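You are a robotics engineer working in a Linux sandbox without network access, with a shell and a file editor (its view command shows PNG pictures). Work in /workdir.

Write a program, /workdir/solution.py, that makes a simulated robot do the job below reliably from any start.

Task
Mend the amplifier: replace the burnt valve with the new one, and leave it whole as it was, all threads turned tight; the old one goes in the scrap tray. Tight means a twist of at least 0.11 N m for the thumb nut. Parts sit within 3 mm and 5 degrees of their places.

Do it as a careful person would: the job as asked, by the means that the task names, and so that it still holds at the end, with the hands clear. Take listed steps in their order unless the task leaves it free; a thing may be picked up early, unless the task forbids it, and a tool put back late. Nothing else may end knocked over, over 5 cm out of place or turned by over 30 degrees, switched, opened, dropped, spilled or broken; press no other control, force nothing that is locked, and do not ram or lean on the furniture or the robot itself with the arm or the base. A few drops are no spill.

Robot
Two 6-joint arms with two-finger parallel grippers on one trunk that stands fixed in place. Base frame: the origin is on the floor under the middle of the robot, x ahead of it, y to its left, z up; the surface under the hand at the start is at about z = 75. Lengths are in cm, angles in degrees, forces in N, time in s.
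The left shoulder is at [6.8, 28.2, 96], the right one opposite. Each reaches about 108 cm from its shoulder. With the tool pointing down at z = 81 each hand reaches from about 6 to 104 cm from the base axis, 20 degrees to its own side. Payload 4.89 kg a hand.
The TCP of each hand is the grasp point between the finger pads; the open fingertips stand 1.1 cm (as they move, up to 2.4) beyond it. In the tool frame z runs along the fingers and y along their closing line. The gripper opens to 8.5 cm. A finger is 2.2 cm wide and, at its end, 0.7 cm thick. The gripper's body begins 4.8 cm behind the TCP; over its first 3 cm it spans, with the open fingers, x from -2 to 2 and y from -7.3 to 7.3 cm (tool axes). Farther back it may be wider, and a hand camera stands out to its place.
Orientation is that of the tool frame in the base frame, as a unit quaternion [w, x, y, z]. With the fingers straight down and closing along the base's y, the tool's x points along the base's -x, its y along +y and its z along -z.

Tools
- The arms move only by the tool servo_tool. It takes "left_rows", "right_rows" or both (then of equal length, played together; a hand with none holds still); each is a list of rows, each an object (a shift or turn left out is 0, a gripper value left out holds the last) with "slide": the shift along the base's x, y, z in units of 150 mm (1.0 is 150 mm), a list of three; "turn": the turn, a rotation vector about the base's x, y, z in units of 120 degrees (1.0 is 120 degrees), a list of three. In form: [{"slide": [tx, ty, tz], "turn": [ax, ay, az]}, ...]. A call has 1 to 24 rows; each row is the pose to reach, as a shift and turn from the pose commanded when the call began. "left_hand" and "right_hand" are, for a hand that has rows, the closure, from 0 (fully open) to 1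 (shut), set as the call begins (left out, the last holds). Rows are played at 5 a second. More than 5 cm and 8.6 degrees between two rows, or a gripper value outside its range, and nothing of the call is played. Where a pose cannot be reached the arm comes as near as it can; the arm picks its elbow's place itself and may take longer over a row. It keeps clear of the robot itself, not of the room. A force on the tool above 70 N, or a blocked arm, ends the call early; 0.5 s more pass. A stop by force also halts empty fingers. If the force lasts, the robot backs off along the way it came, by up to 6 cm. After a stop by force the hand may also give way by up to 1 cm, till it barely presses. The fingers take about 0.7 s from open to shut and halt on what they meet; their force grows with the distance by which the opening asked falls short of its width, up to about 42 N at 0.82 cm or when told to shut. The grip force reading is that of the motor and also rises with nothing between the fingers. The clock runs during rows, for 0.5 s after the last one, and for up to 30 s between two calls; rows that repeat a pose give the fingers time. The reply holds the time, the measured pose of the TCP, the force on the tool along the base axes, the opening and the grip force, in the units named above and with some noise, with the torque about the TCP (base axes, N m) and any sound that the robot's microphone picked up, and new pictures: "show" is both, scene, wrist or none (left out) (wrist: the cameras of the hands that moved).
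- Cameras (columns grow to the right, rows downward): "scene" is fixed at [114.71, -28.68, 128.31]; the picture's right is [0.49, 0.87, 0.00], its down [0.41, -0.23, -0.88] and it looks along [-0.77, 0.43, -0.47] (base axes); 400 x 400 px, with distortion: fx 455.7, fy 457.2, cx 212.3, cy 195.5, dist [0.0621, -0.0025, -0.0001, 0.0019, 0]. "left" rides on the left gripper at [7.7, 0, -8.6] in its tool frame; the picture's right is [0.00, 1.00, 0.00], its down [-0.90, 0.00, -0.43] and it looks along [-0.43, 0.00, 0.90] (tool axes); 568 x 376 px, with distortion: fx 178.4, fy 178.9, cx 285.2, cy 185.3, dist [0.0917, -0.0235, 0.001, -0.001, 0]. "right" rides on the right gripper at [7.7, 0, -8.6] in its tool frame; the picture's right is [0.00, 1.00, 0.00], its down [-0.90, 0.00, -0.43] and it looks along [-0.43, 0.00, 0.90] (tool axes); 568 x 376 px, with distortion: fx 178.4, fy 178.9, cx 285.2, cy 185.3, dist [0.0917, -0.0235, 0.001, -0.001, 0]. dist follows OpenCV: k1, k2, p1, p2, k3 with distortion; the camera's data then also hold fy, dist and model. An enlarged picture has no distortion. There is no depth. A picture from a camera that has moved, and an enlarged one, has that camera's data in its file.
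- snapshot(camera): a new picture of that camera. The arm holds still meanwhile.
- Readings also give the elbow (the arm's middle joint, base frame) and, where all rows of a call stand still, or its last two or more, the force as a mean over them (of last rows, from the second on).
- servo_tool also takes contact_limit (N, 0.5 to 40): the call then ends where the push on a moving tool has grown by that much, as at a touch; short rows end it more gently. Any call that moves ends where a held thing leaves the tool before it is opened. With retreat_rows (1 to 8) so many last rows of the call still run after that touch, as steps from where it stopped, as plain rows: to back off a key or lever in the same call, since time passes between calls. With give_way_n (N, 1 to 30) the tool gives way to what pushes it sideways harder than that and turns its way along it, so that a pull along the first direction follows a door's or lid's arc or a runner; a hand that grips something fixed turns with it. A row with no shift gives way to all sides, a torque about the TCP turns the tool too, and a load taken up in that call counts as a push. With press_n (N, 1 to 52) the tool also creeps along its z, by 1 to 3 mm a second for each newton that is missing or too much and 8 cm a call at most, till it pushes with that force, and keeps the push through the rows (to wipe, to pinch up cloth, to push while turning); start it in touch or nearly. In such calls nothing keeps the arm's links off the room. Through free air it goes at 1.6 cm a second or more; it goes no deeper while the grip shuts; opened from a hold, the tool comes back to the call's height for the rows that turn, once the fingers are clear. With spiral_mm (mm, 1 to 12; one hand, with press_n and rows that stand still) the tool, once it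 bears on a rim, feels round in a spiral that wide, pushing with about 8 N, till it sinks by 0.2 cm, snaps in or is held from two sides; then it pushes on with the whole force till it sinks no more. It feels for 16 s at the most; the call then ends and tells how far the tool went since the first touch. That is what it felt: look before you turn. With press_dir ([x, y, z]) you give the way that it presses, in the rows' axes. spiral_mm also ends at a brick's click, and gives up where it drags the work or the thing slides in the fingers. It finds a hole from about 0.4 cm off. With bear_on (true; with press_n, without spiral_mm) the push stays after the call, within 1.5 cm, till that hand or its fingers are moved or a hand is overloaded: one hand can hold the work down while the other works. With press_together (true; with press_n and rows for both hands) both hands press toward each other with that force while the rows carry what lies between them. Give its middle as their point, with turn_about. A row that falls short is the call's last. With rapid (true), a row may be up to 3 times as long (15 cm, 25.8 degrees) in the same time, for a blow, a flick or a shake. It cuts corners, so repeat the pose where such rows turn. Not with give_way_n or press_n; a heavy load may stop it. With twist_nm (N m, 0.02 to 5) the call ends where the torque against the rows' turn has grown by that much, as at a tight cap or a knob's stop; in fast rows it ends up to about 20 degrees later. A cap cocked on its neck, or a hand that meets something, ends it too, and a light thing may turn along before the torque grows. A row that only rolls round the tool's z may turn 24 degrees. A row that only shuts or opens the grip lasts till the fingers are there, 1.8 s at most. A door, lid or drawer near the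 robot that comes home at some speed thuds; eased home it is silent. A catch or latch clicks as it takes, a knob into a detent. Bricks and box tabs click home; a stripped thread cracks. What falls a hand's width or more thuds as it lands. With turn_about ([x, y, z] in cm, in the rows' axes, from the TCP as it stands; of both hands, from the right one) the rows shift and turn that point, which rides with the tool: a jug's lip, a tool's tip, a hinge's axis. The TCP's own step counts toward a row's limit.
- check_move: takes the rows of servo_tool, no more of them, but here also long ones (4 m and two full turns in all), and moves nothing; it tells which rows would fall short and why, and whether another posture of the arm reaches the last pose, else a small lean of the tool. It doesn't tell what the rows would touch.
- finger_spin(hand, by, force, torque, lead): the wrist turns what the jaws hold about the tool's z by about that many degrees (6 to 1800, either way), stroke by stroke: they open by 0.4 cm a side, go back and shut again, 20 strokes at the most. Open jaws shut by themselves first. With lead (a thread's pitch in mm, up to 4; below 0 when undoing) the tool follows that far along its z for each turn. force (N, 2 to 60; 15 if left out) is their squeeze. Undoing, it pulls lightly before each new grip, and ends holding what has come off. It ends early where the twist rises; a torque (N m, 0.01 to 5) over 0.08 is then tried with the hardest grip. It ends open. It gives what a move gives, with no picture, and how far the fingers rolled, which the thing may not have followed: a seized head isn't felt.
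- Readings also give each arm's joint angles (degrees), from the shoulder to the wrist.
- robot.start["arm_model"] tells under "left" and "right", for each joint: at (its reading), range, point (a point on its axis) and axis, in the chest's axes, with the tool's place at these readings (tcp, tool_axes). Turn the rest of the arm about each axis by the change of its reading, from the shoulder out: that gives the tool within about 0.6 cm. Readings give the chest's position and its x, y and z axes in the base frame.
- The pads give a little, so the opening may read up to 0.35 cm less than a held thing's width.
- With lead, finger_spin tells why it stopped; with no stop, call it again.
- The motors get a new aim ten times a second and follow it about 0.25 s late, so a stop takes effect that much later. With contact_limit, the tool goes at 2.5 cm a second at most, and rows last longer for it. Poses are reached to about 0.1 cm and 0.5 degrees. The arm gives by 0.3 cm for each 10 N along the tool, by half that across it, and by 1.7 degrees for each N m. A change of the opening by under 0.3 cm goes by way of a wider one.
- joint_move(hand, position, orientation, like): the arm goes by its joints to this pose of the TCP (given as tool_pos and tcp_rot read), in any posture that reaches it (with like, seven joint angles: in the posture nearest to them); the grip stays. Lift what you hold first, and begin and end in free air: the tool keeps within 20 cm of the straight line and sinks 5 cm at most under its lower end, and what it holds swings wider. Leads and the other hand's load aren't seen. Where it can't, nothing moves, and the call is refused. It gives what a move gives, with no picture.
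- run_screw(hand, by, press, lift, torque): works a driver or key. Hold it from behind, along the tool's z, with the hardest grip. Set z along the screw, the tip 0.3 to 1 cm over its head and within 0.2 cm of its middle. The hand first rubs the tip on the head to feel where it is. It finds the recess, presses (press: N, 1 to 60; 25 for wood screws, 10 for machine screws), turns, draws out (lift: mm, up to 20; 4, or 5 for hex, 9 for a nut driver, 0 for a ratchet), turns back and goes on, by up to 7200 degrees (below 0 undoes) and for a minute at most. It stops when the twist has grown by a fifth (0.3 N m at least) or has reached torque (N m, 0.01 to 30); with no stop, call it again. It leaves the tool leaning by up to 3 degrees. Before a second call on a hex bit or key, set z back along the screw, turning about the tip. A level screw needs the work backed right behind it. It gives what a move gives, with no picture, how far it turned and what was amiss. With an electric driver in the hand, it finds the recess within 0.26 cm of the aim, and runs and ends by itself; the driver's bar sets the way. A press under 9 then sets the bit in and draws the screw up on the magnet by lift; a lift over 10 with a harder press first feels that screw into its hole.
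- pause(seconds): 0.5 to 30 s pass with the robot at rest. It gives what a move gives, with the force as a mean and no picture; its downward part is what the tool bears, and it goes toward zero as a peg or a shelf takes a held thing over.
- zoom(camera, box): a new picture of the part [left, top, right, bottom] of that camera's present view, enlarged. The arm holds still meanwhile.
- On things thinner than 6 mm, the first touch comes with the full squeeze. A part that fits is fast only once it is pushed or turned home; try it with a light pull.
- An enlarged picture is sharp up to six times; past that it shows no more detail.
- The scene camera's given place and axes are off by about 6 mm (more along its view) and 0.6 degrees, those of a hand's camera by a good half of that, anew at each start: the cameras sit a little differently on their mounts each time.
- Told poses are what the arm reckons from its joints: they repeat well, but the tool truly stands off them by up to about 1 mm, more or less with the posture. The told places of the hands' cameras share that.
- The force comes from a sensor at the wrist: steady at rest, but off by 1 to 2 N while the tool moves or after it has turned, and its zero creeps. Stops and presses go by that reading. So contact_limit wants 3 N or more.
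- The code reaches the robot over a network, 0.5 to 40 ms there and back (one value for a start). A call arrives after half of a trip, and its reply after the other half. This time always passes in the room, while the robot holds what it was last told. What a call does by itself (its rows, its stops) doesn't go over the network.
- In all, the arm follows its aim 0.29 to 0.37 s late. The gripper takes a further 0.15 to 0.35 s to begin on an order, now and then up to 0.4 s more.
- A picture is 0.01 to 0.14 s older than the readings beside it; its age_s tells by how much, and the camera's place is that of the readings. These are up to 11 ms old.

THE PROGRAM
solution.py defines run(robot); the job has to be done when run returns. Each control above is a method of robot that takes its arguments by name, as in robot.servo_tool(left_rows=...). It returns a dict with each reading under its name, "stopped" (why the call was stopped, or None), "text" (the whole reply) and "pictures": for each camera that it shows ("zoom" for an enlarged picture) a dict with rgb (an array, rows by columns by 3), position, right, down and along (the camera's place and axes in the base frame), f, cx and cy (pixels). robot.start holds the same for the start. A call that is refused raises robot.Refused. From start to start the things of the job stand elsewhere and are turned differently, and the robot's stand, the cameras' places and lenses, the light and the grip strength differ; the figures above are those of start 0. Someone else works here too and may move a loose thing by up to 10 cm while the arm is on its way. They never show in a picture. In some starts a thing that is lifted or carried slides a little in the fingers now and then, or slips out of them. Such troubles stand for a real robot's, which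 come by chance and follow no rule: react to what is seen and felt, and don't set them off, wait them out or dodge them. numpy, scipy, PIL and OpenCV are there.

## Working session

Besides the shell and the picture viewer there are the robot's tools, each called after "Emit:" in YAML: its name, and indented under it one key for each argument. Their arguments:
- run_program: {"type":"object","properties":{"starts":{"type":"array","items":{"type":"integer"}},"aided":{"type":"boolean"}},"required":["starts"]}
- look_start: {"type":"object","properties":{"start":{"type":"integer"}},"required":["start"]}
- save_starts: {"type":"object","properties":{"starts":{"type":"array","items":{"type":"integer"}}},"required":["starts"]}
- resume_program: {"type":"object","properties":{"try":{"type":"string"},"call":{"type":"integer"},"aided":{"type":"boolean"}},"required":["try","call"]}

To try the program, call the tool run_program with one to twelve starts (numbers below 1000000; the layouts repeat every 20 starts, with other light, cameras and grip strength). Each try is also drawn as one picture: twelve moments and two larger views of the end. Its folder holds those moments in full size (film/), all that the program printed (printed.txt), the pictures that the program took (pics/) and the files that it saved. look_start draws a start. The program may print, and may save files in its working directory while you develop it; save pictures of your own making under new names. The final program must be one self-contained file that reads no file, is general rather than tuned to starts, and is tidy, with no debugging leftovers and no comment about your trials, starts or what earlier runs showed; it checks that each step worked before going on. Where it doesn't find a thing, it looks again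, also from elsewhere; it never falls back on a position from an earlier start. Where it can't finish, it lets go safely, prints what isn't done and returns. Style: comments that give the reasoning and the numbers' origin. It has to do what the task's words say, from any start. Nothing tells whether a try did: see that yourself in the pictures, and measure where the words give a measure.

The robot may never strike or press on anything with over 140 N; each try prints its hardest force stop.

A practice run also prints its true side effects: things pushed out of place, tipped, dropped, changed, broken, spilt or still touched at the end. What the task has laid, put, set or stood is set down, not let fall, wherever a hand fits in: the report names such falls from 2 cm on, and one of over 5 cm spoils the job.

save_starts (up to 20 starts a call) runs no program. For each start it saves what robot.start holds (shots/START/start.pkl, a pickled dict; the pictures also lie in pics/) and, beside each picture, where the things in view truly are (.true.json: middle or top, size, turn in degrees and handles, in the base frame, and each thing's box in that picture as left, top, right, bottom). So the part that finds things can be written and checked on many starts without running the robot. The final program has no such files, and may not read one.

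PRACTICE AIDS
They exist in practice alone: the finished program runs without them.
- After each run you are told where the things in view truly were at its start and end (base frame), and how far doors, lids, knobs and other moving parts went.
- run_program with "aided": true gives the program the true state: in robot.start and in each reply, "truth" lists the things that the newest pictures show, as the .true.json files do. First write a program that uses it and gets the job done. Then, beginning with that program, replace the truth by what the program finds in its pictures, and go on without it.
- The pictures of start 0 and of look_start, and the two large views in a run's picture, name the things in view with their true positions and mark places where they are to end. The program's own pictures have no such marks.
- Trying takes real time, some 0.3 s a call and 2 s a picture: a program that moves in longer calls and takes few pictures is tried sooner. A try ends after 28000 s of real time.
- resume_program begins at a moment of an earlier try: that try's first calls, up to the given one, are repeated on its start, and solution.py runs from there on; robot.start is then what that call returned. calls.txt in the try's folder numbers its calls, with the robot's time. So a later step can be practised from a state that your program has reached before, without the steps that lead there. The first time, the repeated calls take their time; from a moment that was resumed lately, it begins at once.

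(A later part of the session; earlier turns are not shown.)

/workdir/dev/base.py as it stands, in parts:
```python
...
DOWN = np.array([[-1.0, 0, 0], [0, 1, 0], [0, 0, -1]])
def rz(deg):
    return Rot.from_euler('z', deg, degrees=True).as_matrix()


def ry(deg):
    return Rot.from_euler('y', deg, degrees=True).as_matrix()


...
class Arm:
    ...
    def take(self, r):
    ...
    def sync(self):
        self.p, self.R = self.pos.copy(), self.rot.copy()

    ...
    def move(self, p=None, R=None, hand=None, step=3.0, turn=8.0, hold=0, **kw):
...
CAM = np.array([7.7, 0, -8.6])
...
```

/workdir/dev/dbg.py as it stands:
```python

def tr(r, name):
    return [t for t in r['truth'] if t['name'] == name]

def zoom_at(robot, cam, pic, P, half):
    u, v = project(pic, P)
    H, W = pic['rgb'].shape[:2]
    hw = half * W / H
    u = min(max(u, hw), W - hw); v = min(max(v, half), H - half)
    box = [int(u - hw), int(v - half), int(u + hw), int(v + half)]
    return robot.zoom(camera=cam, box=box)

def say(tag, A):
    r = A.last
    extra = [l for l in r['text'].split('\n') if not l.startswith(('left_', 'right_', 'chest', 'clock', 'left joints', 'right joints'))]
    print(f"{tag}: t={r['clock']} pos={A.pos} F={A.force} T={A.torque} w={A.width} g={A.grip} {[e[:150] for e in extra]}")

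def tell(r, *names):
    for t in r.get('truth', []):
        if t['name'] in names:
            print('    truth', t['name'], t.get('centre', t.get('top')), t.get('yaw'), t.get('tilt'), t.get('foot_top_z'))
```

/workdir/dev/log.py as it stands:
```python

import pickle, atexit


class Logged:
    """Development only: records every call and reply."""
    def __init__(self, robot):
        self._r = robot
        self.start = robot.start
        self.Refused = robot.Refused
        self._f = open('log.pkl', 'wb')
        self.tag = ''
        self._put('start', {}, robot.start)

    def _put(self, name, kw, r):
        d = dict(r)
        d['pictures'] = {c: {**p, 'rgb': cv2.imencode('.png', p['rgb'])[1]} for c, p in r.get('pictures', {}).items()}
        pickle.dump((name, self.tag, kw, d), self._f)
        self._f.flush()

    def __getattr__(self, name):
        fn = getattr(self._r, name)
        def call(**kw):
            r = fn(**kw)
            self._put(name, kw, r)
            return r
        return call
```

```bash
cd /workdir; cat > dev/ex3.py <<'E'
BASE = {'left': np.array([6, 42.]), 'right': np.array([6, -42.])}
def cl(w): return 1 - w / 8.5

class Stop(Exception): pass

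def run(robot):
    robot = Logged(robot)
    L, R = Arm(robot, 'left'), Arm(robot, 'right')
    lens = {s: robot.start['pictures'][s] for s in ('left', 'right')}
    known = {}
    ev = open('events.txt', 'w')
    def note(*a, loud=False):
        print(*a, file=ev, flush=True)
        if loud: print(*a)
    held = {'name': None}
    def upd(r):
        nuts = [t for t in r.get('truth', []) if t['name'] == 'thumb nut']
        for t in r.get('truth', []):
            n = t['name']
            if n == 'thumb nut':
                if 'nut0' not in known:
                    if len(nuts) == 2:
                        nuts.sort(key=lambda t: -t['centre'][1]); known['nut0'], known['nut1'] = nuts
                    continue
                n = min(('nut0', 'nut1'), key=lambda k: np.linalg.norm(np.array(known[k]['centre']) - t['centre']))
                if held['name'] in ('nut0', 'nut1'):
                    o = 'nut1' if held['name'] == 'nut0' else 'nut0'
                    n = o if np.linalg.norm(np.array(known[o]['centre']) - t['centre']) < 1 else held['name']
            if n in known and n != held['name'] and n in ('nut0', 'nut1', 'valve guard', 'new valve', 'screening can', 'burnt valve', 'scrap tray', 'amplifier', 'valve holder'):
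                d = np.array(t['centre']) - known[n]['centre']
                if np.linalg.norm(d) > 0.35: note(f"MOVED t={r['clock']} {n} by {np.round(d,1)} yaw {known[n]['yaw']}->{t['yaw']} tilt {t['tilt']} L={L.pos}", loud=True)
            known[n] = t
        return r
    def at(name):
        t = known[name]; return np.array(t.get('centre', t.get('top')))
    upd(robot.start)
    def peek(A, P, mag, tag):
        robot.tag = tag
        Rc = A.rot @ np.array([[0, -0.902, -0.431], [1, 0, 0], [0, -0.431, 0.902]])
        pic = dict(lens[A.side], position=A.pos + A.rot @ CAM, right=Rc[:, 0], down=Rc[:, 1], along=Rc[:, 2])
        r = upd(zoom_at(robot, A.side, pic, P, 188 / mag)); robot.tag = ''
        return r
    def snap(cam, tag):
        robot.tag = tag; r = upd(robot.snapshot(camera=cam)); robot.tag = ''
        return r
    def inhand(A, tag):
        n = held['name']
        if not n: return
        t = known[n]
        rel = A.rot.T @ (np.array(t['centre']) - A.pos)
        note(f"  inhand {tag} {n} t={A.last['clock']} rel={np.round(rel, 2)} tilt={t['tilt']} yaw={t['yaw']} w={A.width}")
        if held.get('rel') is not None and np.linalg.norm(rel - held['rel']) > 0.25:
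            note(f"SLID {tag} {n} t={A.last['clock']} by {np.round(rel - held['rel'], 2)} tilt={t['tilt']} w={A.width} at {A.pos}", loud=True)
        held['rel'] = rel
        return rel
    def free(A, p, Rm=None, **kw):
        r = upd(A.move(p, Rm, **kw))
        if r['stopped']:
            note('STOP', r['clock'], r['stopped'], A.pos, A.force, A.width, held['name'], loud=True)
            upd(robot.pause(seconds=1.5))
            inhand(A, 'stop')
            snap(A.side, 'stop'); snap('scene', 'stop')
            if held['name']: note('  lies', known[held['name']], loud=True)
            raise Stop
        if np.linalg.norm(A.pos - A.p) > 0.15:
            note('  resync', A.pos - A.p); A.sync()
            r = upd(A.move(p, Rm, **kw))
        inhand(A, 'move')
        return r
    def feel(A, p, lim=5, **kw):
        p0 = A.p.copy(); R0 = A.R
        r = upd(A.move(p, contact_limit=lim, **kw))
        if r['stopped']:
            d = np.array(p) - p0
            A.p = p0 + d * ((A.pos - p0) @ d) / (d @ d); A.R = R0
        note('  feel', r['clock'], r['stopped'], A.pos, A.force, [l for l in r['text'].split('\n') if 'heard' in l])
        inhand(A, 'feel')
        return r
    def roll(A, deg, dz=0.0, hand=None, wait=0, per=23.9, **kw):
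        n = math.ceil(abs(deg) / per)
        rows = [{}] * wait + [{'slide': [0, 0, dz * (i + 1) / n / 15], 'turn': [0, 0, deg * (i + 1) / n / 120]} for i in range(n)]
        r = upd(A.rows(rows, hand, **kw))
        if r['stopped']:
            A.R = rz(math.degrees(math.atan2(-A.rot[1, 0], -A.rot[0, 0]))) @ DOWN; A.p = A.pos.copy()
        else: A.p = A.p + [0, 0, dz]; A.R = rz(deg) @ A.R
        return r
    def j7(A): return A.last[A.side + '_joint angles'][6] * (1 if A.side == 'left' else -1)
    def yaw(A): return math.degrees(math.atan2(-A.R[1, 0], -A.R[0, 0]))
    def toyaw(A, y):
        d = (y - yaw(A) + 180) % 360 - 180
        if abs(j7(A) + d) > 172: d -= 360 * np.sign(d)
        if abs(d) > 0.5: roll(A, d)
    def spot(xy): return np.array([xy[0], xy[1], 0.0])
    def Z(z): return np.array([0, 0, z])
    def Y(y): return rz(y) @ DOWN
    def grip(A, name, w):
        held.update(name=name, rel=None); upd(A.move(hand=cl(w))); inhand(A, 'grip')
    def release(A, w):
        upd(A.move(hand=cl(w))); inhand(A, 'release'); held.update(name=None, rel=None)
    def travel(A, xy, z, y=None):
        if A.p[2] < z - 0.1: free(A, spot(A.p) + Z(z))
        if y is not None: toyaw(A, y)
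        free(A, spot(xy) + Z(max(z, A.p[2])))
    c = spot(at('valve guard'))
    RP = [38, -30, 112]; LP = [42, 42, 110]
    free(R, RP)
    free(L, c + [0, 14, 108], DOWN, hold=1); snap('left', 'over0')
    for k in ('nut0', 'nut1'): known[k] = dict(known[k])
    studs = [c + [0, 8.5, 0], c - [0, 8.5, 0]]
    taken = []
    def park(half_v, clear, prefer):
        v = spot(at('new valve')) - c
        best = None
        for u in np.arange(-8, 3, 1.0):
            for w in np.arange(-14, 50, 1.0):
                if abs(w) - half_v < 10 + clear + 3 and (u > -8 or half_v): continue
                def dist(q): return math.hypot(q[0] - u, max(0, abs(q[1] - w) - half_v))
                if dist(v) < clear + 2.5 or dist([4, 17]) < clear + 3: continue
                if any(math.hypot(q[0] - u, max(0, abs(q[1] - w) - half_v - h)) < clear + 2 for q, h in taken): continue
                if np.linalg.norm(c[:2] + [u, w] - BASE['left']) > 86: continue
                s = math.hypot(u - prefer[0], w - prefer[1])
                if best is None or s < best[0]: best = (s, u, w)
        taken.append((best[1:], half_v)); note('park', best)
        return c + [best[1], best[2], 0]
    def hover(A, name, z, y, w, mag, ztop):
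        for k in range(3):
            p = spot(at(name))
            travel(A, p, 95, y)
            free(A, p + Z(z), hand=cl(w), hold=1); peek(A, p + Z(ztop), mag, 'hover ' + name)
            if np.linalg.norm(spot(at(name)) - p) < 0.25: return p
            free(A, p + Z(max(z, 95))); snap(A.side, 'moved ' + name)
        return p
    try:
        # nuts off
        for k in (0, 1):
            n = f'nut{k}'
            p = hover(L, n, 94, 0, 3.4, 4, 89.5)
            toyaw(L, yaw(L) - j7(L) - 165 + 0.0) if False else roll(L, -165 - j7(L))
            feel(L, p + Z(90.6))
            held.update(name=n, rel=None)
            for s in range(6):
                upd(L.move(hand=cl(1.4)))
                r = roll(L, 330, 0.0733)
                if r['stopped']: note('stroke', r['stopped'], loud=True)
                upd(L.move(hand=cl(3.3))); roll(L, -330)
            r = upd(L.take(robot.finger_spin(hand='left', by=-600, force=30, lead=-0.8))); L.sync()
            note('spin', r['clock'], r['stopped'], L.width, L.pos)
            L.R = Y(yaw(L)); free(L, p + Z(94), Y(yaw(L)))
            peek(L, L.pos - Z(1.2), 4, 'held ' + n)
            q = park(0, 3, (-8, 8.5 - 17 * k))
            travel(L, q, 94, 0)
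            free(L, q + Z(79.5)); feel(L, q + Z(77.0)); release(L, 3.4)
            free(L, q + Z(84)); peek(L, q + Z(76.5), 4, 'parked ' + n)
        # guard off
        p = hover(L, 'valve guard', 94, -90, 6.5, 2, 88)
        feel(L, p + Z(88.4)); grip(L, 'valve guard', 3.6); peek(L, L.pos, 1.6, 'gripped guard')
        free(L, p + Z(94), step=1.5); peek(L, L.pos, 1.6, 'held guard')
        g = park(10, 4, (-4, 30))
        travel(L, g, 94); free(L, g + Z(79.5)); feel(L, g + Z(76.5)); release(L, 6.5)
        free(L, g + Z(88)); peek(L, g + Z(76.5), 1.3, 'parked guard')
        # can off
        p = hover(L, 'screening can', 94, -90, 5, 2.5, 83)
        feel(L, p + Z(86.2)); grip(L, 'screening can', 2.2); peek(L, L.pos - Z(2), 3, 'gripped can')
        free(L, p + Z(94), step=1.0); peek(L, L.pos - Z(2), 3, 'held can')
        free(L, p + [-7, 0, 94]); free(L, p + [-7, 0, 98])
        q = park(0, 3.5, (-8, 0)); travel(L, q, 98, 0)
        free(L, q + Z(84)); feel(L, q + Z(81)); release(L, 5)
        free(L, q + Z(90)); peek(L, q + Z(80), 3, 'parked can')
        free(L, q + Z(98)); travel(L, c + [0, 0, 0], 98, 0); peek(L, c + Z(82), 1.7, 'amp open')
        # burnt valve
        snap('scene', 'mid')
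        tr = spot(at('scrap'))
        A = L
        if np.linalg.norm(tr[:2] - BASE['left']) > 82 and np.linalg.norm(c[:2] - BASE['right']) < 87.5:
            A = R; free(L, LP); free(R, c + [-5, -10, 100])
        p = hover(A, 'burnt valve', 94, -90 if A is L else 90, 4, 3, 84)
        feel(A, p + Z(84.6)); grip(A, 'burnt valve', 1.3); peek(A, A.pos - Z(2), 3, 'gripped burnt')
        free(A, p + Z(87), step=0.5); free(A, p + Z(96)); peek(A, A.pos - Z(2), 3, 'held burnt')
        travel(A, tr, 96, 0); peek(A, tr + Z(76), 1.7, 'over tray')
        if np.linalg.norm(spot(at('scrap')) - tr) > 0.5: tr = spot(at('scrap')); free(A, tr + Z(96))
        T = ry(-55) @ DOWN
        free(A, tr + [-2.2, 0, 88], T); free(A, tr + [-2.2, 0, 81]); feel(A, tr + [-2.2, 0, 77.5], 4); release(A, 3.6)
        free(A, tr + [-4, 0, 88]); free(A, tr + [-2, 0, 98], DOWN); peek(A, tr + Z(76), 2.5, 'in tray'); note('burnt', known['burnt valve'], tr, loud=True)
        if A is R: free(R, RP)
        # new valve
        travel(L, c, 97, -90); free(L, c + Z(94), hold=1); peek(L, c + Z(80), 3, 'socket')
        v = spot(at('new valve')) - c
        yv = 0 if (abs(v[1]) < 18 and abs(v[0]) < 12 and v[0] < -5) or v[0] > 12 else -90
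        if abs(v[1]) > 12 and v[0] > -5: yv = -90
        if v[0] > 12 and abs(v[1]) < 14: yv = 180
        p = hover(L, 'new valve', 92 , yv, 4.2, 3, 79)
        free(L, p + Z(85)); peek(L, p + Z(79), 4, 'close new valve')
        if np.linalg.norm(spot(at('new valve')) - p) > 0.25: p = hover(L, 'new valve', 85, yv, 4.2, 3, 79)
        feel(L, p + Z(80.4)); grip(L, 'new valve', 1.3); peek(L, L.pos - Z(2), 3, 'gripped new')
        travel(L, c, 97, -90); peek(L, L.pos - Z(2), 3, 'held new')
        off = spot(at('new valve') - L.pos); 
        if np.linalg.norm(off) < 0.12: off *= 0
        c = spot(at('amplifier')) - [3, 0, 0]
        free(L, c - off + Z(87)); peek(L, c + Z(81), 3, 'new over socket')
        dz = L.pos[2] - at('new valve')[2]
        feel(L, c - off + Z(82.2 + dz - 0.5), 16); release(L, 4); note('new', known['new valve'], loud=True)
        free(L, c + Z(94), hold=1); peek(L, c + Z(82), 3, 'seated')
        # can
        p = hover(L, 'screening can', 90, 0, 5, 3, 81)
        feel(L, p + Z(82)); grip(L, 'screening can', 2.2); peek(L, L.pos - Z(2), 3, 'gripped can2')
        travel(L, c, 98, -90); peek(L, L.pos - Z(2), 3, 'held can2')
        off = spot(at('screening can') - L.pos)
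        if np.linalg.norm(off) < 0.12: off *= 0
        dz = L.pos[2] - at('screening can')[2]
        free(L, c - off + Z(93.5)); feel(L, c - off + Z(82.7 + dz - 0.4), 8); release(L, 5); note('can', known['screening can'], loud=True)
        free(L, c + Z(95))
        # guard
        p = hover(L, 'valve guard', 88, -90, 6.5, 1.3, 76.5)
        feel(L, p + Z(77.6)); grip(L, 'valve guard', 3.6); peek(L, L.pos, 1.6, 'gripped guard2')
        travel(L, c, 94); peek(L, L.pos, 1.6, 'held guard2')
        off = spot(at('valve guard') - L.pos)
        if np.linalg.norm(off) < 0.12: off *= 0
        dz = L.pos[2] - at('valve guard')[2]
        free(L, c - off + Z(91.5)); feel(L, c - off + Z(87.2 + dz - 0.3), 5); release(L, 6.5); note('guard', known['valve guard'], loud=True)
        free(L, c + Z(95))
        for k in (0, 1):
            n = f'nut{k}'; s = c + [0, 8.5 - 17 * k, 0]
            travel(L, s, 94, 0); free(L, s + Z(94), hold=1); peek(L, s + Z(88.5), 4, f'stud{k}')
            p = hover(L, n, 84, 0, 3.6, 4, 76.5)
            feel(L, p + Z(77.7)); grip(L, n, 1.4); peek(L, L.pos - Z(1.2), 4, 'gripped2 ' + n)
            travel(L, s, 94); peek(L, L.pos - Z(1.2), 4, 'held2 ' + n)
            off = spot(at(n) - L.pos)
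            if np.linalg.norm(off) < 0.12: off *= 0
            roll(L, 165 - j7(L)); off = spot(at(n) - L.pos)
            if np.linalg.norm(off) < 0.12: off *= 0
            dz = L.pos[2] - at(n)[2]
            feel(L, s - off + Z(89.2 + dz - 0.3), 4); note('nut on', known[n], loud=True)
            for st in range(9):
                t0 = L.torque[2]
                r = roll(L, -330, -0.0733, twist_nm=0.2)
                note('tighten', st, r['clock'], r['stopped'], L.torque, L.force, known[n]['centre'], known[n]['yaw'])
                upd(L.move(hand=cl(3.3)))
                if r['stopped']: break
                L.p[:2] = s[:2]
                roll(L, 165 - j7(L)); upd(L.move(hand=cl(1.4)))
            held.update(name=None, rel=None)
            note('nut', st, known[n], loud=True)
            free(L, s + Z(95), Y(yaw(L))); toyaw(L, 0)
        free(L, LP)
        snap('scene', 'end')
    except Stop:
        pass
E
cat dev/base.py dev/dbg.py dev/log.py dev/ex3.py > solution.py; python3 -c "import ast;ast.parse(open('solution.py').read())"
```

```text
(no output)
```

Emit:
run_program:
  starts: [0,15]
  aided: true

```text
start 0: the program ran to its end; ended at 490 s after 280 calls; force stops 0; side effects: none; picture: runs/014_start0/film.png
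truly, at the start (base frame, cm): valve guard middle [61.0, 13.0, 87.2], turned -90.0 degrees; new valve middle [58.7, 28.5, 77.8], turned -166.0 degrees; power valve middle [61.0, 17.4, 83.1], turned -90.0 degrees; power valve middle [61.0, 8.6, 83.1], turned -90.0 degrees; screening can middle [61.0, 13.0, 82.7], turned -90.0 degrees; thumb nut middle [61.0, 21.5, 88.7], turned -90.0 degrees; thumb nut middle [61.0, 4.5, 88.7], turned -90.0 degrees; burnt valve middle [61.0, 13.0, 82.2], turned -90.0 degrees; scrap top [65.0, -7.0, 75.4], turned -90.0 degrees; valve holder middle [65.0, 30.0, 76.2], turned -90.0 degrees; scrap tray middle [65.0, -7.0, 76.4], turned -90.0 degrees; amplifier middle [64.0, 13.0, 81.9], turned -90.0 degrees; marker middle [75.8, 34.9, 75.7], turned -86.0 degrees; charger switch middle [80.7, 28.6, 78.0], turned to -12.0 degrees (shut -12.0, open 12.0); drive middle [81.8, 44.0, 80.8], turned -90.0 degrees; guitar pick middle [76.9, -6.9, 75.1], turned -90.0 degrees
truly, at the end (base frame, cm): valve guard middle [61.0, 13.0, 87.2], turned -90.0 degrees; new valve middle [61.0, 13.0, 82.2], turned -166.0 degrees; power valve middle [61.0, 17.4, 83.1], turned -90.0 degrees; power valve middle [61.0, 8.6, 83.1], turned -90.0 degrees; screening can middle [61.0, 13.0, 82.7], turned -90.0 degrees; thumb nut middle [61.0, 21.5, 88.7], turned 23.0 degrees; thumb nut middle [61.0, 4.5, 88.7], turned 33.0 degrees; burnt valve middle [64.6, -7.3, 76.5], turned -89.0 degrees; scrap top [65.0, -7.0, 75.4], turned -90.0 degrees; valve holder middle [65.0, 30.0, 76.2], turned -90.0 degrees
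truly, parts that move: charger switch turns from -12 (shut) to 12 (open) degrees: -12 at the start, -12 to -12 on the way, -12 at the end; second spring contact slides from 0 (shut) to 4 (open) mm: -0 at the start, -0 to -0 on the way, -0 at the end; copy button slides from 0 (shut) to 2 (open) mm: -0 at the start, -0 to -0 on the way, -0 at the end
SLID release valve guard t=196.7 by [-0.  -0.   0.4] tilt=0 w=6.53 at [57.   45.02 77.23]
SLID release burnt valve t=246.9 by [ 0.93 -0.3   0.41] tilt=90 w=3.64 at [62.8  -7.02 78.88]
burnt {'name': 'burnt valve', 'centre': [64.6, -7.3, 76.5], 'size': [2.1, 2.1, 5.7], 'yaw': -89.0, 'tilt': 90, 'foot_top_z': [75.2, 77.7]} [65. -7.  0.]
new {'name': 'new valve', 'centre': [61.0, 13.0, 82.2], 'size': [2.1, 2.1, 5.7], 'yaw': -166.0, 'tilt': 0, 'foot_top_z': [79.3, 85.0]}
can {'name': 'screening can', 'centre': [61.0, 13.0, 82.7], 'size': [3.0, 3.0, 7.0], 'yaw': -90.0, 'tilt': 0, 'foot_top_z': [79.2, 86.2]}
guard {'name': 'valve guard', 'centre': [61.0, 13.0, 87.2], 'size': [20.0, 4.4, 1.5], 'yaw': -90.0, 'tilt': 0, 'foot_top_z': [86.5, 88.0]}
nut on {'name': 'thumb nut', 'centre': [61.0, 21.5, 89.2], 'size': [2.2, 2.2, 1.5], 'yaw': 54.0, 'tilt': 0, 'foot_top_z': [88.5, 90.0]}
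nut 6 {'name': 'thumb nut', 'centre': [61.0, 21.5, 88.7], 'size': [2.2, 2.2, 1.5], 'yaw': 23.0, 'tilt': 0, 'foot_top_z': [88.0, 89.5]}
nut on {'name': 'thumb nut', 'centre': [61.0, 4.5, 89.2], 'size': [2.2, 2.2, 1.5], 'yaw': 63.0, 'tilt': 0, 'foot_top_z': [88.5, 90.0]}
nut 6 {'name': 'thumb nut', 'centre': [61.0, 4.5, 88.7], 'size': [2.2, 2.2, 1.5], 'yaw': 33.0, 'tilt': 0, 'foot_top_z': [88.0, 89.5]}

start 15: the program ran to its end; ended at 530 s after 287 calls; force stops 0; side effects: none; picture: runs/014_start15/film.png
truly, at the start (base frame, cm): valve guard middle [81.0, 3.0, 87.2], turned -90.0 degrees; new valve middle [73.0, 16.4, 77.8], turned -166.0 degrees; power valve middle [81.0, 7.4, 83.1], turned -90.0 degrees; power valve middle [81.0, -1.4, 83.1], turned -90.0 degrees; screening can middle [81.0, 3.0, 82.7], turned -90.0 degrees; thumb nut middle [81.0, 11.5, 88.7], turned -90.0 degrees; thumb nut middle [81.0, -5.5, 88.7], turned -90.0 degrees; burnt valve middle [81.0, 3.0, 82.2], turned -90.0 degrees; scrap top [85.0, -17.0, 75.4], turned -90.0 degrees; valve holder middle [85.0, 20.0, 76.2], turned -90.0 degrees
truly, at the end (base frame, cm): valve guard middle [81.0, 3.0, 87.2], turned -90.0 degrees; new valve middle [81.0, 3.1, 82.5], turned 104.0 degrees; power valve middle [81.0, 7.4, 83.1], turned -90.0 degrees; power valve middle [81.0, -1.4, 83.1], turned -90.0 degrees; screening can middle [81.0, 3.0, 82.7], turned -90.0 degrees; thumb nut middle [81.0, 11.5, 88.7], turned 54.0 degrees; thumb nut middle [81.0, -5.5, 88.7], turned 38.0 degrees; burnt valve middle [84.5, -17.0, 76.5], turned -90.0 degrees; scrap top [85.0, -17.0, 75.4], turned -90.0 degrees
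truly, parts that move: charger switch turns from -12 (shut) to 12 (open) degrees: -12 at the start, -12 to -12 on the way, -12 at the end; copy button slides from 0 (shut) to 2 (open) mm: -0 at the start, -0 to -0 on the way, -0 at the end; second spring contact slides from 0 (shut) to 4 (open) mm: -0 at the start, -0 to -0 on the way, -0 at the end
SLID release valve guard t=201.3 by [-0.  -0.   0.3] tilt=0 w=6.53 at [77.01 33.02 77.2 ]
SLID release burnt valve t=262.6 by [0.93 0.01 0.42] tilt=90 w=3.56 at [ 82.74 -16.99  78.77]
burnt {'name': 'burnt valve', 'centre': [84.5, -17.0, 76.5], 'size': [2.1, 2.1, 5.7], 'yaw': -90.0, 'tilt': 90, 'foot_top_z': [75.4, 77.6]} [ 85. -17.   0.]
new {'name': 'new valve', 'centre': [81.0, 3.1, 82.5], 'size': [2.1, 2.1, 5.7], 'yaw': 104.0, 'tilt': 2, 'foot_top_z': [79.6, 85.3]}
can {'name': 'screening can', 'centre': [81.0, 3.0, 82.7], 'size': [3.0, 3.0, 7.0], 'yaw': -90.0, 'tilt': 0, 'foot_top_z': [79.2, 86.2]}
SLID feel valve guard t=347.8 by [-0.01  0.03  0.35] tilt=1 w=4.39 at [80.99  3.03 89.62]
guard {'name': 'valve guard', 'centre': [81.0, 3.0, 87.2], 'size': [20.0, 4.4, 1.5], 'yaw': -90.0, 'tilt': 0, 'foot_top_z': [86.5, 88.0]}
nut on {'name': 'thumb nut', 'centre': [81.0, 11.5, 89.2], 'size': [2.2, 2.2, 1.5], 'yaw': 58.0, 'tilt': 0, 'foot_top_z': [88.5, 90.0]}
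nut 6 {'name': 'thumb nut', 'centre': [81.0, 11.5, 88.7], 'size': [2.2, 2.2, 1.5], 'yaw': 54.0, 'tilt': 0, 'foot_top_z': [88.0, 89.5]}
nut on {'name': 'thumb nut', 'centre': [81.0, -5.5, 89.2], 'size': [2.2, 2.2, 1.5], 'yaw': 64.0, 'tilt': 0, 'foot_top_z': [88.5, 90.0]}
nut 6 {'name': 'thumb nut', 'centre': [81.0, -5.5, 88.7], 'size': [2.2, 2.2, 1.5], 'yaw': 38.0, 'tilt': 0, 'foot_top_z': [88.0, 89.5]}
```

```bash
cd /workdir; grep -n -B8 -A4 "^new " runs/014_start15/events.txt | cut -c1-220; grep -n -B6 -A1 "^new " runs/014_start0/events.txt | cut -c1-220;  grep "tighten\|spin" runs/014_start0/events.txt | cut -c1-260
```

```text
54-  feel 290.2 None [73.01 16.39 80.44] [ 0.  -0.2 -0.1] []
55-  inhand grip new valve t=292.3 rel=[ 0.02 -0.01  2.54] tilt=0 yaw=-165.0 w=2.05
56-  inhand move new valve t=294.2 rel=[ 0.01 -0.02  2.54] tilt=0 yaw=-165.0 w=2.05
57-  inhand move new valve t=298.4 rel=[ 0.08 -0.03  2.52] tilt=0 yaw=105.0 w=2.05
58-  inhand move new valve t=300.0 rel=[ 0.06 -0.04  2.57] tilt=0 yaw=105.0 w=2.05
59-  feel 301.7 None [80.99  3.06 85.04] [-3.   1.7 11.7] []
60-  inhand feel new valve t=301.7 rel=[ 0.05 -0.01  2.54] tilt=2 yaw=104.0 w=2.05
61-  inhand release new valve t=304.5 rel=[ 0.14 -0.05  2.44] tilt=2 yaw=104.0 w=4.03
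62:new {'name': 'new valve', 'centre': [81.0, 3.1, 82.5], 'size': [2.1, 2.1, 5.7], 'yaw': 104.0, 'tilt': 2, 'foot_top_z': [79.6, 85.3]}
63-  feel 315.0 None [72.98  3.09 82.04] [-0.4 -0.3  0.1] []
64-  inhand grip screening can t=316.9 rel=[-0.01  0.08  3.56] tilt=1 yaw=0.0 w=3.04
65-  inhand move screening can t=318.8 rel=[-0.01  0.07  3.53] tilt=1 yaw=0.0 w=3.04
66-  inhand move screening can t=321.5 rel=[ 0.09 -0.01  3.52] tilt=0 yaw=-90.0 w=3.04
54-  inhand move new valve t=266.9 rel=[-0.03 -0.02  2.61] tilt=0 yaw=-166.0 w=2.04
55-  inhand move new valve t=268.8 rel=[-0.09  0.01  2.58] tilt=0 yaw=-166.0 w=2.04
56-  inhand move new valve t=270.2 rel=[-0.1  -0.03  2.55] tilt=0 yaw=-166.0 w=2.04
57-  feel 272.0 None [61.01 13.01 84.7 ] [-2.6  1.4  9.7] ['heard: snap']
58-  inhand feel new valve t=272.0 rel=[-0.01 -0.02  2.5 ] tilt=1 yaw=-166.0 w=2.04
59-  inhand release new valve t=273.8 rel=[-0.01 -0.01  2.51] tilt=0 yaw=-166.0 w=4.01
60:new {'name': 'new valve', 'centre': [61.0, 13.0, 82.2], 'size': [2.1, 2.1, 5.7], 'yaw': -166.0, 'tilt': 0, 'foot_top_z': [79.3, 85.0]}
61-  feel 284.1 None [52.99 13.1  81.96] [ 0.1 -0.3 -0.5] []
spin 79.2 it has come off its thread and is still held 2.11 [61.04 21.47 91.53]
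spin 166.3 it has come off its thread and is still held 2.18 [60.98  4.54 91.58]
tighten 0 341.8 None [ 0.85 -0.44  0.01] [-3.2 -4.   1.3] [61.0, 21.5, 89.2] 84.0
tighten 1 351.9 None [ 0.81 -0.47  0.03] [-3.1 -3.9  1.8] [61.0, 21.5, 89.1] 113.0
tighten 2 361.4 None [ 0.8  -0.48  0.03] [-3.  -4.2  1. ] [61.0, 21.5, 89.0] 144.0
tighten 3 371.0 None [ 0.85 -0.44  0.03] [-2.6 -4.7  1.7] [61.0, 21.5, 88.9] 174.0
tighten 4 380.5 None [ 0.88 -0.49  0.03] [-3.2 -4.3  1.5] [61.0, 21.5, 88.9] -156.0
tighten 5 390.6 None [ 0.84 -0.46  0.02] [-2.9 -4.2  1.7] [61.0, 21.5, 88.8] -126.0
tighten 6 399.2 stopped in row 11 (left hand): the torque grew by the amount asked; the commanded pose is now the measured one [ 0.62 -0.3   0.01] [-1.7 -3.1  0.6] [61.0, 21.5, 88.7] 23.0
tighten 0 424.7 None [ 0.78 -0.48  0.03] [-6.5 -2.6  1.2] [61.0, 4.5, 89.2] 96.0
tighten 1 434.6 None [ 0.82 -0.5   0.02] [-3.7 -4.9  1.7] [61.0, 4.5, 89.1] 127.0
tighten 2 444.2 None [ 0.92 -0.33  0.01] [-6.2 -2.5  2.1] [61.0, 4.5, 89.0] 157.0
tighten 3 453.5 None [ 0.88 -0.48  0.02] [-2.4 -3.8  1.1] [61.0, 4.5, 88.9] -173.0
tighten 4 463.0 None [ 0.83 -0.44  0.03] [-1.7 -1.6  1.4] [61.0, 4.5, 88.9] -143.0
tighten 5 473.4 None [ 0.85 -0.44  0.02] [-2.9 -3.9  1.1] [61.0, 4.5, 88.8] -112.0
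tighten 6 482.6 stopped in row 11 (left hand): the torque grew by the amount asked; the commanded pose is now the measured one [ 0.72 -0.42 -0.07] [-4.  -3.6  1.4] [61.0, 4.5, 88.7] 33.0
```

Emit:
run_program:
  starts: [1,2,3,4,5,6,7,8,9,10,11,12]
  aided: true

```text
start 1: the program ran to its end; ended at 563 s after 297 calls; force stops 0; side effects: none; picture: runs/015_start1/film.png
truly, at the start (base frame, cm): valve guard middle [66.0, 8.0, 87.2], turned -90.0 degrees; new valve middle [64.0, 32.0, 77.8], turned -64.0 degrees; power valve middle [66.0, 12.4, 83.1], turned -90.0 degrees; power valve middle [66.0, 3.6, 83.1], turned -90.0 degrees; screening can middle [66.0, 8.0, 82.7], turned -90.0 degrees; thumb nut middle [66.0, 16.5, 88.7], turned -90.0 degrees; thumb nut middle [66.0, -0.5, 88.7], turned -90.0 degrees; burnt valve middle [66.0, 8.0, 82.2], turned -90.0 degrees; scrap top [70.0, -12.0, 75.4], turned -90.0 degrees; valve holder middle [70.0, 25.0, 76.2], turned -90.0 degrees
truly, at the end (base frame, cm): valve guard middle [66.1, 8.0, 87.2], turned -90.0 degrees; new valve middle [66.0, 8.0, 82.2], turned -65.0 degrees; power valve middle [66.0, 12.4, 83.1], turned -90.0 degrees; power valve middle [66.0, 3.6, 83.1], turned -90.0 degrees; screening can middle [66.0, 8.0, 82.7], turned -99.0 degrees; thumb nut middle [66.0, 16.5, 88.7], turned 76.0 degrees; thumb nut middle [66.2, 3.6, 89.1], turned -81.0 degrees; burnt valve middle [69.8, -11.8, 76.5], turned -91.0 degrees
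truly, parts that move: charger switch turns from -12 (shut) to 12 (open) degrees: -12 at the start, -12 to -12 on the way, -12 at the end; copy button slides from 0 (shut) to 2 (open) mm: -0 at the start, -0 to -0 on the way, -0 at the end; dock switch turns from -12 (shut) to 12 (open) degrees: -12 at the start, -12 to -12 on the way, -12 at the end; second spring contact slides from 0 (shut) to 4 (open) mm: -0 at the start, -0 to -0 on the way, -0 at the end
SLID release valve guard t=209.5 by [0.  0.  0.4] tilt=0 w=6.53 at [57.97 45.03 77.24]
SLID release burnt valve t=270.6 by [0.79 0.21 0.43] tilt=90 w=3.56 at [ 67.76 -11.97  78.86]
burnt {'name': 'burnt valve', 'centre': [69.8, -11.8, 76.5], 'size': [2.1, 2.1, 5.7], 'yaw': -91.0, 'tilt': 90, 'foot_top_z': [75.2, 77.7]} [ 70. -12.   0.]
new {'name': 'new valve', 'centre': [66.0, 8.0, 82.2], 'size': [2.1, 2.1, 5.7], 'yaw': -65.0, 'tilt': 0, 'foot_top_z': [79.3, 85.0]}
can {'name': 'screening can', 'centre': [66.0, 8.0, 82.7], 'size': [3.0, 3.0, 7.0], 'yaw': -99.0, 'tilt': 0, 'foot_top_z': [79.2, 86.2]}
guard {'name': 'valve guard', 'centre': [66.1, 8.0, 87.2], 'size': [20.0, 4.4, 1.5], 'yaw': -90.0, 'tilt': 0, 'foot_top_z': [86.5, 88.0]}
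nut on {'name': 'thumb nut', 'centre': [66.0, 16.5, 89.4], 'size': [2.2, 2.2, 1.5], 'yaw': 57.0, 'tilt': 0, 'foot_top_z': [88.6, 90.2]}
nut 7 {'name': 'thumb nut', 'centre': [66.0, 16.5, 88.7], 'size': [2.2, 2.2, 1.5], 'yaw': 76.0, 'tilt': 0, 'foot_top_z': [88.0, 89.5]}
nut on {'name': 'thumb nut', 'centre': [66.2, -0.5, 89.6], 'size': [2.2, 2.2, 1.5], 'yaw': 58.0, 'tilt': 1, 'foot_top_z': [88.9, 90.4]}
nut 8 {'name': 'thumb nut', 'centre': [66.2, 3.6, 89.1], 'size': [2.2, 2.2, 1.5], 'yaw': -81.0, 'tilt': 90, 'foot_top_z': [87.7, 90.4]}

start 2: the program ran to its end; ended at 559 s after 287 calls; force stops 0; side effects: none; picture: runs/015_start2/film.png
truly, at the start (base frame, cm): valve guard middle [76.0, 8.0, 87.2], turned -90.0 degrees; new valve middle [69.0, 26.0, 77.8], turned -72.0 degrees; power valve middle [76.0, 12.4, 83.1], turned -90.0 degrees; power valve middle [76.0, 3.6, 83.1], turned -90.0 degrees; screening can middle [76.0, 8.0, 82.7], turned -90.0 degrees; thumb nut middle [76.0, 16.5, 88.7], turned -90.0 degrees; thumb nut middle [76.0, -0.5, 88.7], turned -90.0 degrees; burnt valve middle [76.0, 8.0, 82.2], turned -90.0 degrees; scrap top [80.0, -12.0, 75.4], turned -90.0 degrees; valve holder middle [80.0, 25.0, 76.2], turned -90.0 degrees; scrap tray middle [80.0, -12.0, 76.4], turned -90.0 degrees; amplifier middle [79.0, 8.0, 81.9], turned -90.0 degrees; marker middle [90.8, 29.8, 75.7], turned -86.0 degrees
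truly, at the end (base frame, cm): valve guard middle [76.1, 8.0, 87.2], turned -90.0 degrees; new valve middle [76.0, 8.0, 82.1], turned -72.0 degrees; power valve middle [76.0, 12.4, 83.1], turned -90.0 degrees; power valve middle [76.0, 3.6, 83.1], turned -90.0 degrees; screening can middle [76.0, 8.0, 82.7], turned -90.0 degrees; thumb nut middle [76.0, 16.5, 88.7], turned 51.0 degrees; thumb nut middle [76.0, -0.5, 88.7], turned 88.0 degrees; burnt valve middle [79.7, -11.7, 76.5], turned -90.0 degrees; scrap top [80.0, -12.0, 75.4], turned -90.0 degrees
truly, parts that move: charger switch turns from -12 (shut) to 12 (open) degrees: -12 at the start, -12 to -12 on the way, -12 at the end; copy button slides from 0 (shut) to 2 (open) mm: -0 at the start, -0 to -0 on the way, -0 at the end; second spring contact slides from 0 (shut) to 4 (open) mm: -0 at the start, -0 to -0 on the way, -0 at the end
SLID release valve guard t=206.9 by [0.   0.   0.31] tilt=0 w=6.52 at [74.   40.99 77.17]
SLID release burnt valve t=267.8 by [0.85 0.21 0.5 ] tilt=90 w=3.64 at [ 77.82 -11.96  78.97]
burnt {'name': 'burnt valve', 'centre': [79.7, -11.7, 76.5], 'size': [2.1, 2.1, 5.7], 'yaw': -90.0, 'tilt': 90, 'foot_top_z': [75.2, 77.7]} [ 80. -12.   0.]
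new {'name': 'new valve', 'centre': [76.0, 8.0, 82.1], 'size': [2.1, 2.1, 5.7], 'yaw': -72.0, 'tilt': 0, 'foot_top_z': [79.3, 85.0]}
can {'name': 'screening can', 'centre': [76.0, 8.0, 82.7], 'size': [3.0, 3.0, 7.0], 'yaw': -90.0, 'tilt': 0, 'foot_top_z': [79.2, 86.2]}
guard {'name': 'valve guard', 'centre': [76.0, 8.0, 87.2], 'size': [20.0, 4.4, 1.5], 'yaw': -90.0, 'tilt': 0, 'foot_top_z': [86.5, 88.0]}
nut on {'name': 'thumb nut', 'centre': [76.0, 16.5, 89.2], 'size': [2.2, 2.2, 1.5], 'yaw': 60.0, 'tilt': 0, 'foot_top_z': [88.5, 90.0]}
nut 6 {'name': 'thumb nut', 'centre': [76.0, 16.5, 88.7], 'size': [2.2, 2.2, 1.5], 'yaw': 51.0, 'tilt': 0, 'foot_top_z': [88.0, 89.5]}
nut on {'name': 'thumb nut', 'centre': [76.1, -0.5, 89.5], 'size': [2.2, 2.2, 1.5], 'yaw': 63.0, 'tilt': 0, 'foot_top_z': [88.8, 90.3]}
nut 7 {'name': 'thumb nut', 'centre': [76.0, -0.5, 88.7], 'size': [2.2, 2.2, 1.5], 'yaw': 88.0, 'tilt': 0, 'foot_top_z': [88.0, 89.5]}

start 3: the program ran to its end; ended at 514 s after 290 calls; force stops 0; side effects: none; picture: runs/015_start3/film.png
truly, at the start (base frame, cm): valve guard middle [71.0, 18.0, 87.2], turned -90.0 degrees; new valve middle [65.7, 35.2, 77.8], turned -170.0 degrees; power valve middle [71.0, 22.4, 83.1], turned -90.0 degrees; power valve middle [71.0, 13.6, 83.1], turned -90.0 degrees; screening can middle [71.0, 18.0, 82.7], turned -90.0 degrees; thumb nut middle [71.0, 26.5, 88.7], turned -90.0 degrees; thumb nut middle [71.0, 9.5, 88.7], turned -90.0 degrees; burnt valve middle [71.0, 18.0, 82.2], turned -90.0 degrees; scrap top [75.0, -2.0, 75.4], turned -90.0 degrees; valve holder middle [75.0, 35.0, 76.2], turned -90.0 degrees
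truly, at the end (base frame, cm): valve guard middle [71.0, 18.0, 87.2], turned -90.0 degrees; new valve middle [71.0, 18.0, 82.2], turned 100.0 degrees; power valve middle [71.0, 22.4, 83.1], turned -90.0 degrees; power valve middle [71.0, 13.6, 83.1], turned -90.0 degrees; screening can middle [71.0, 18.0, 82.7], turned -90.0 degrees; thumb nut middle [71.0, 26.5, 88.7], turned 32.0 degrees; thumb nut middle [71.0, 9.5, 88.7], turned 32.0 degrees; burnt valve middle [74.8, -2.2, 76.5], turned -89.0 degrees; scrap top [75.0, -2.0, 75.4], turned -90.0 degrees
truly, parts that move: charger switch turns from -12 (shut) to 12 (open) degrees: -12 at the start, -12 to -12 on the way, -12 at the end; copy button slides from 0 (shut) to 2 (open) mm: -0 at the start, -0 to -0 on the way, -0 at the end; second spring contact slides from 0 (shut) to 4 (open) mm: -0 at the start, -0 to -0 on the way, -0 at the end
SLID release valve guard t=196.8 by [-0.  -0.   0.4] tilt=0 w=6.52 at [68.98 51.   77.3 ]
SLID release burnt valve t=247.3 by [ 0.75 -0.2   0.67] tilt=90 w=3.56 at [72.81 -2.06 78.88]
burnt {'name': 'burnt valve', 'centre': [74.8, -2.2, 76.5], 'size': [2.1, 2.1, 5.7], 'yaw': -89.0, 'tilt': 90, 'foot_top_z': [75.2, 77.7]} [75. -2.  0.]
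new {'name': 'new valve', 'centre': [71.0, 18.0, 82.1], 'size': [2.1, 2.1, 5.7], 'yaw': 100.0, 'tilt': 0, 'foot_top_z': [79.3, 85.0]}
can {'name': 'screening can', 'centre': [71.0, 18.0, 82.7], 'size': [3.0, 3.0, 7.0], 'yaw': -90.0, 'tilt': 0, 'foot_top_z': [79.2, 86.2]}
guard {'name': 'valve guard', 'centre': [71.0, 18.0, 87.2], 'size': [20.0, 4.4, 1.5], 'yaw': -90.0, 'tilt': 0, 'foot_top_z': [86.5, 88.0]}
nut on {'name': 'thumb nut', 'centre': [71.0, 26.5, 89.2], 'size': [2.2, 2.2, 1.5], 'yaw': 59.0, 'tilt': 0, 'foot_top_z': [88.5, 90.0]}
nut 6 {'name': 'thumb nut', 'centre': [71.0, 26.5, 88.7], 'size': [2.2, 2.2, 1.5], 'yaw': 32.0, 'tilt': 0, 'foot_top_z': [88.0, 89.5]}
nut on {'name': 'thumb nut', 'centre': [71.0, 9.5, 89.2], 'size': [2.2, 2.2, 1.5], 'yaw': 60.0, 'tilt': 0, 'foot_top_z': [88.5, 90.0]}
nut 8 {'name': 'thumb nut', 'centre': [71.0, 9.5, 88.7], 'size': [2.2, 2.2, 1.5], 'yaw': 32.0, 'tilt': 0, 'foot_top_z': [88.0, 89.5]}

start 4: the program ran to its end; ended at 513 s after 284 calls; force stops 0; side effects: none; picture: runs/015_start4/film.png
truly, at the start (base frame, cm): valve guard middle [61.0, 13.0, 87.2], turned -90.0 degrees; new valve middle [61.5, 40.4, 77.8], turned -11.0 degrees; power valve middle [61.0, 17.4, 83.1], turned -90.0 degrees; power valve middle [61.0, 8.6, 83.1], turned -90.0 degrees; screening can middle [61.0, 13.0, 82.7], turned -90.0 degrees; thumb nut middle [61.0, 21.5, 88.7], turned -90.0 degrees; thumb nut middle [61.0, 4.5, 88.7], turned -90.0 degrees; burnt valve middle [61.0, 13.0, 82.2], turned -90.0 degrees; scrap top [61.0, -4.2, 75.4], turned 164.0 degrees; scrap tray middle [61.0, -4.2, 76.4], turned 164.0 degrees; valve holder middle [65.0, 30.0, 76.2], turned -90.0 degrees; drive middle [81.8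, 44.0, 80.8], turned -90.0 degrees; guitar pick middle [76.9, -6.9, 75.1], turned -90.0 degrees; marker middle [75.8, 34.8, 75.7], turned -86.0 degrees
truly, at the end (base frame, cm): valve guard middle [61.0, 13.0, 87.2], turned -90.0 degrees; new valve middle [61.0, 13.0, 82.2], turned -11.0 degrees; power valve middle [61.0, 17.4, 83.1], turned -90.0 degrees; power valve middle [61.0, 8.6, 83.1], turned -90.0 degrees; screening can middle [61.0, 13.0, 82.7], turned -90.0 degrees; thumb nut middle [61.0, 21.5, 88.7], turned 41.0 degrees; thumb nut middle [61.0, 4.5, 88.7], turned 52.0 degrees; burnt valve middle [60.7, -4.3, 76.5], turned -90.0 degrees; scrap top [61.0, -4.2, 75.4], turned 164.0 degrees; valve holder middle [65.0, 30.0, 76.2], turned -90.0 degrees
truly, parts that move: charger switch turns from -12 (shut) to 12 (open) degrees: -12 at the start, -12 to -12 on the way, -12 at the end; copy button slides from 0 (shut) to 2 (open) mm: -0 at the start, -0 to -0 on the way, -0 at the end; second spring contact slides from 0 (shut) to 4 (open) mm: -0 at the start, -0 to -0 on the way, -0 at the end
SLID release valve guard t=200.2 by [ 0.  -0.1  0.4] tilt=0 w=6.51 at [55.05 42.98 77.21]
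SLID release burnt valve t=252.4 by [ 0.88 -0.11  0.49] tilt=90 w=3.63 at [58.8  -4.21 78.82]
burnt {'name': 'burnt valve', 'centre': [60.7, -4.3, 76.5], 'size': [2.1, 2.1, 5.7], 'yaw': -90.0, 'tilt': 90, 'foot_top_z': [75.3, 77.6]} [61.  -4.2  0. ]
new {'name': 'new valve', 'centre': [61.0, 13.0, 82.2], 'size': [2.1, 2.1, 5.7], 'yaw': -11.0, 'tilt': 0, 'foot_top_z': [79.3, 85.0]}
can {'name': 'screening can', 'centre': [61.0, 13.0, 82.7], 'size': [3.0, 3.0, 7.0], 'yaw': -90.0, 'tilt': 0, 'foot_top_z': [79.2, 86.2]}
guard {'name': 'valve guard', 'centre': [61.0, 13.0, 87.2], 'size': [20.0, 4.4, 1.5], 'yaw': -90.0, 'tilt': 0, 'foot_top_z': [86.5, 88.0]}
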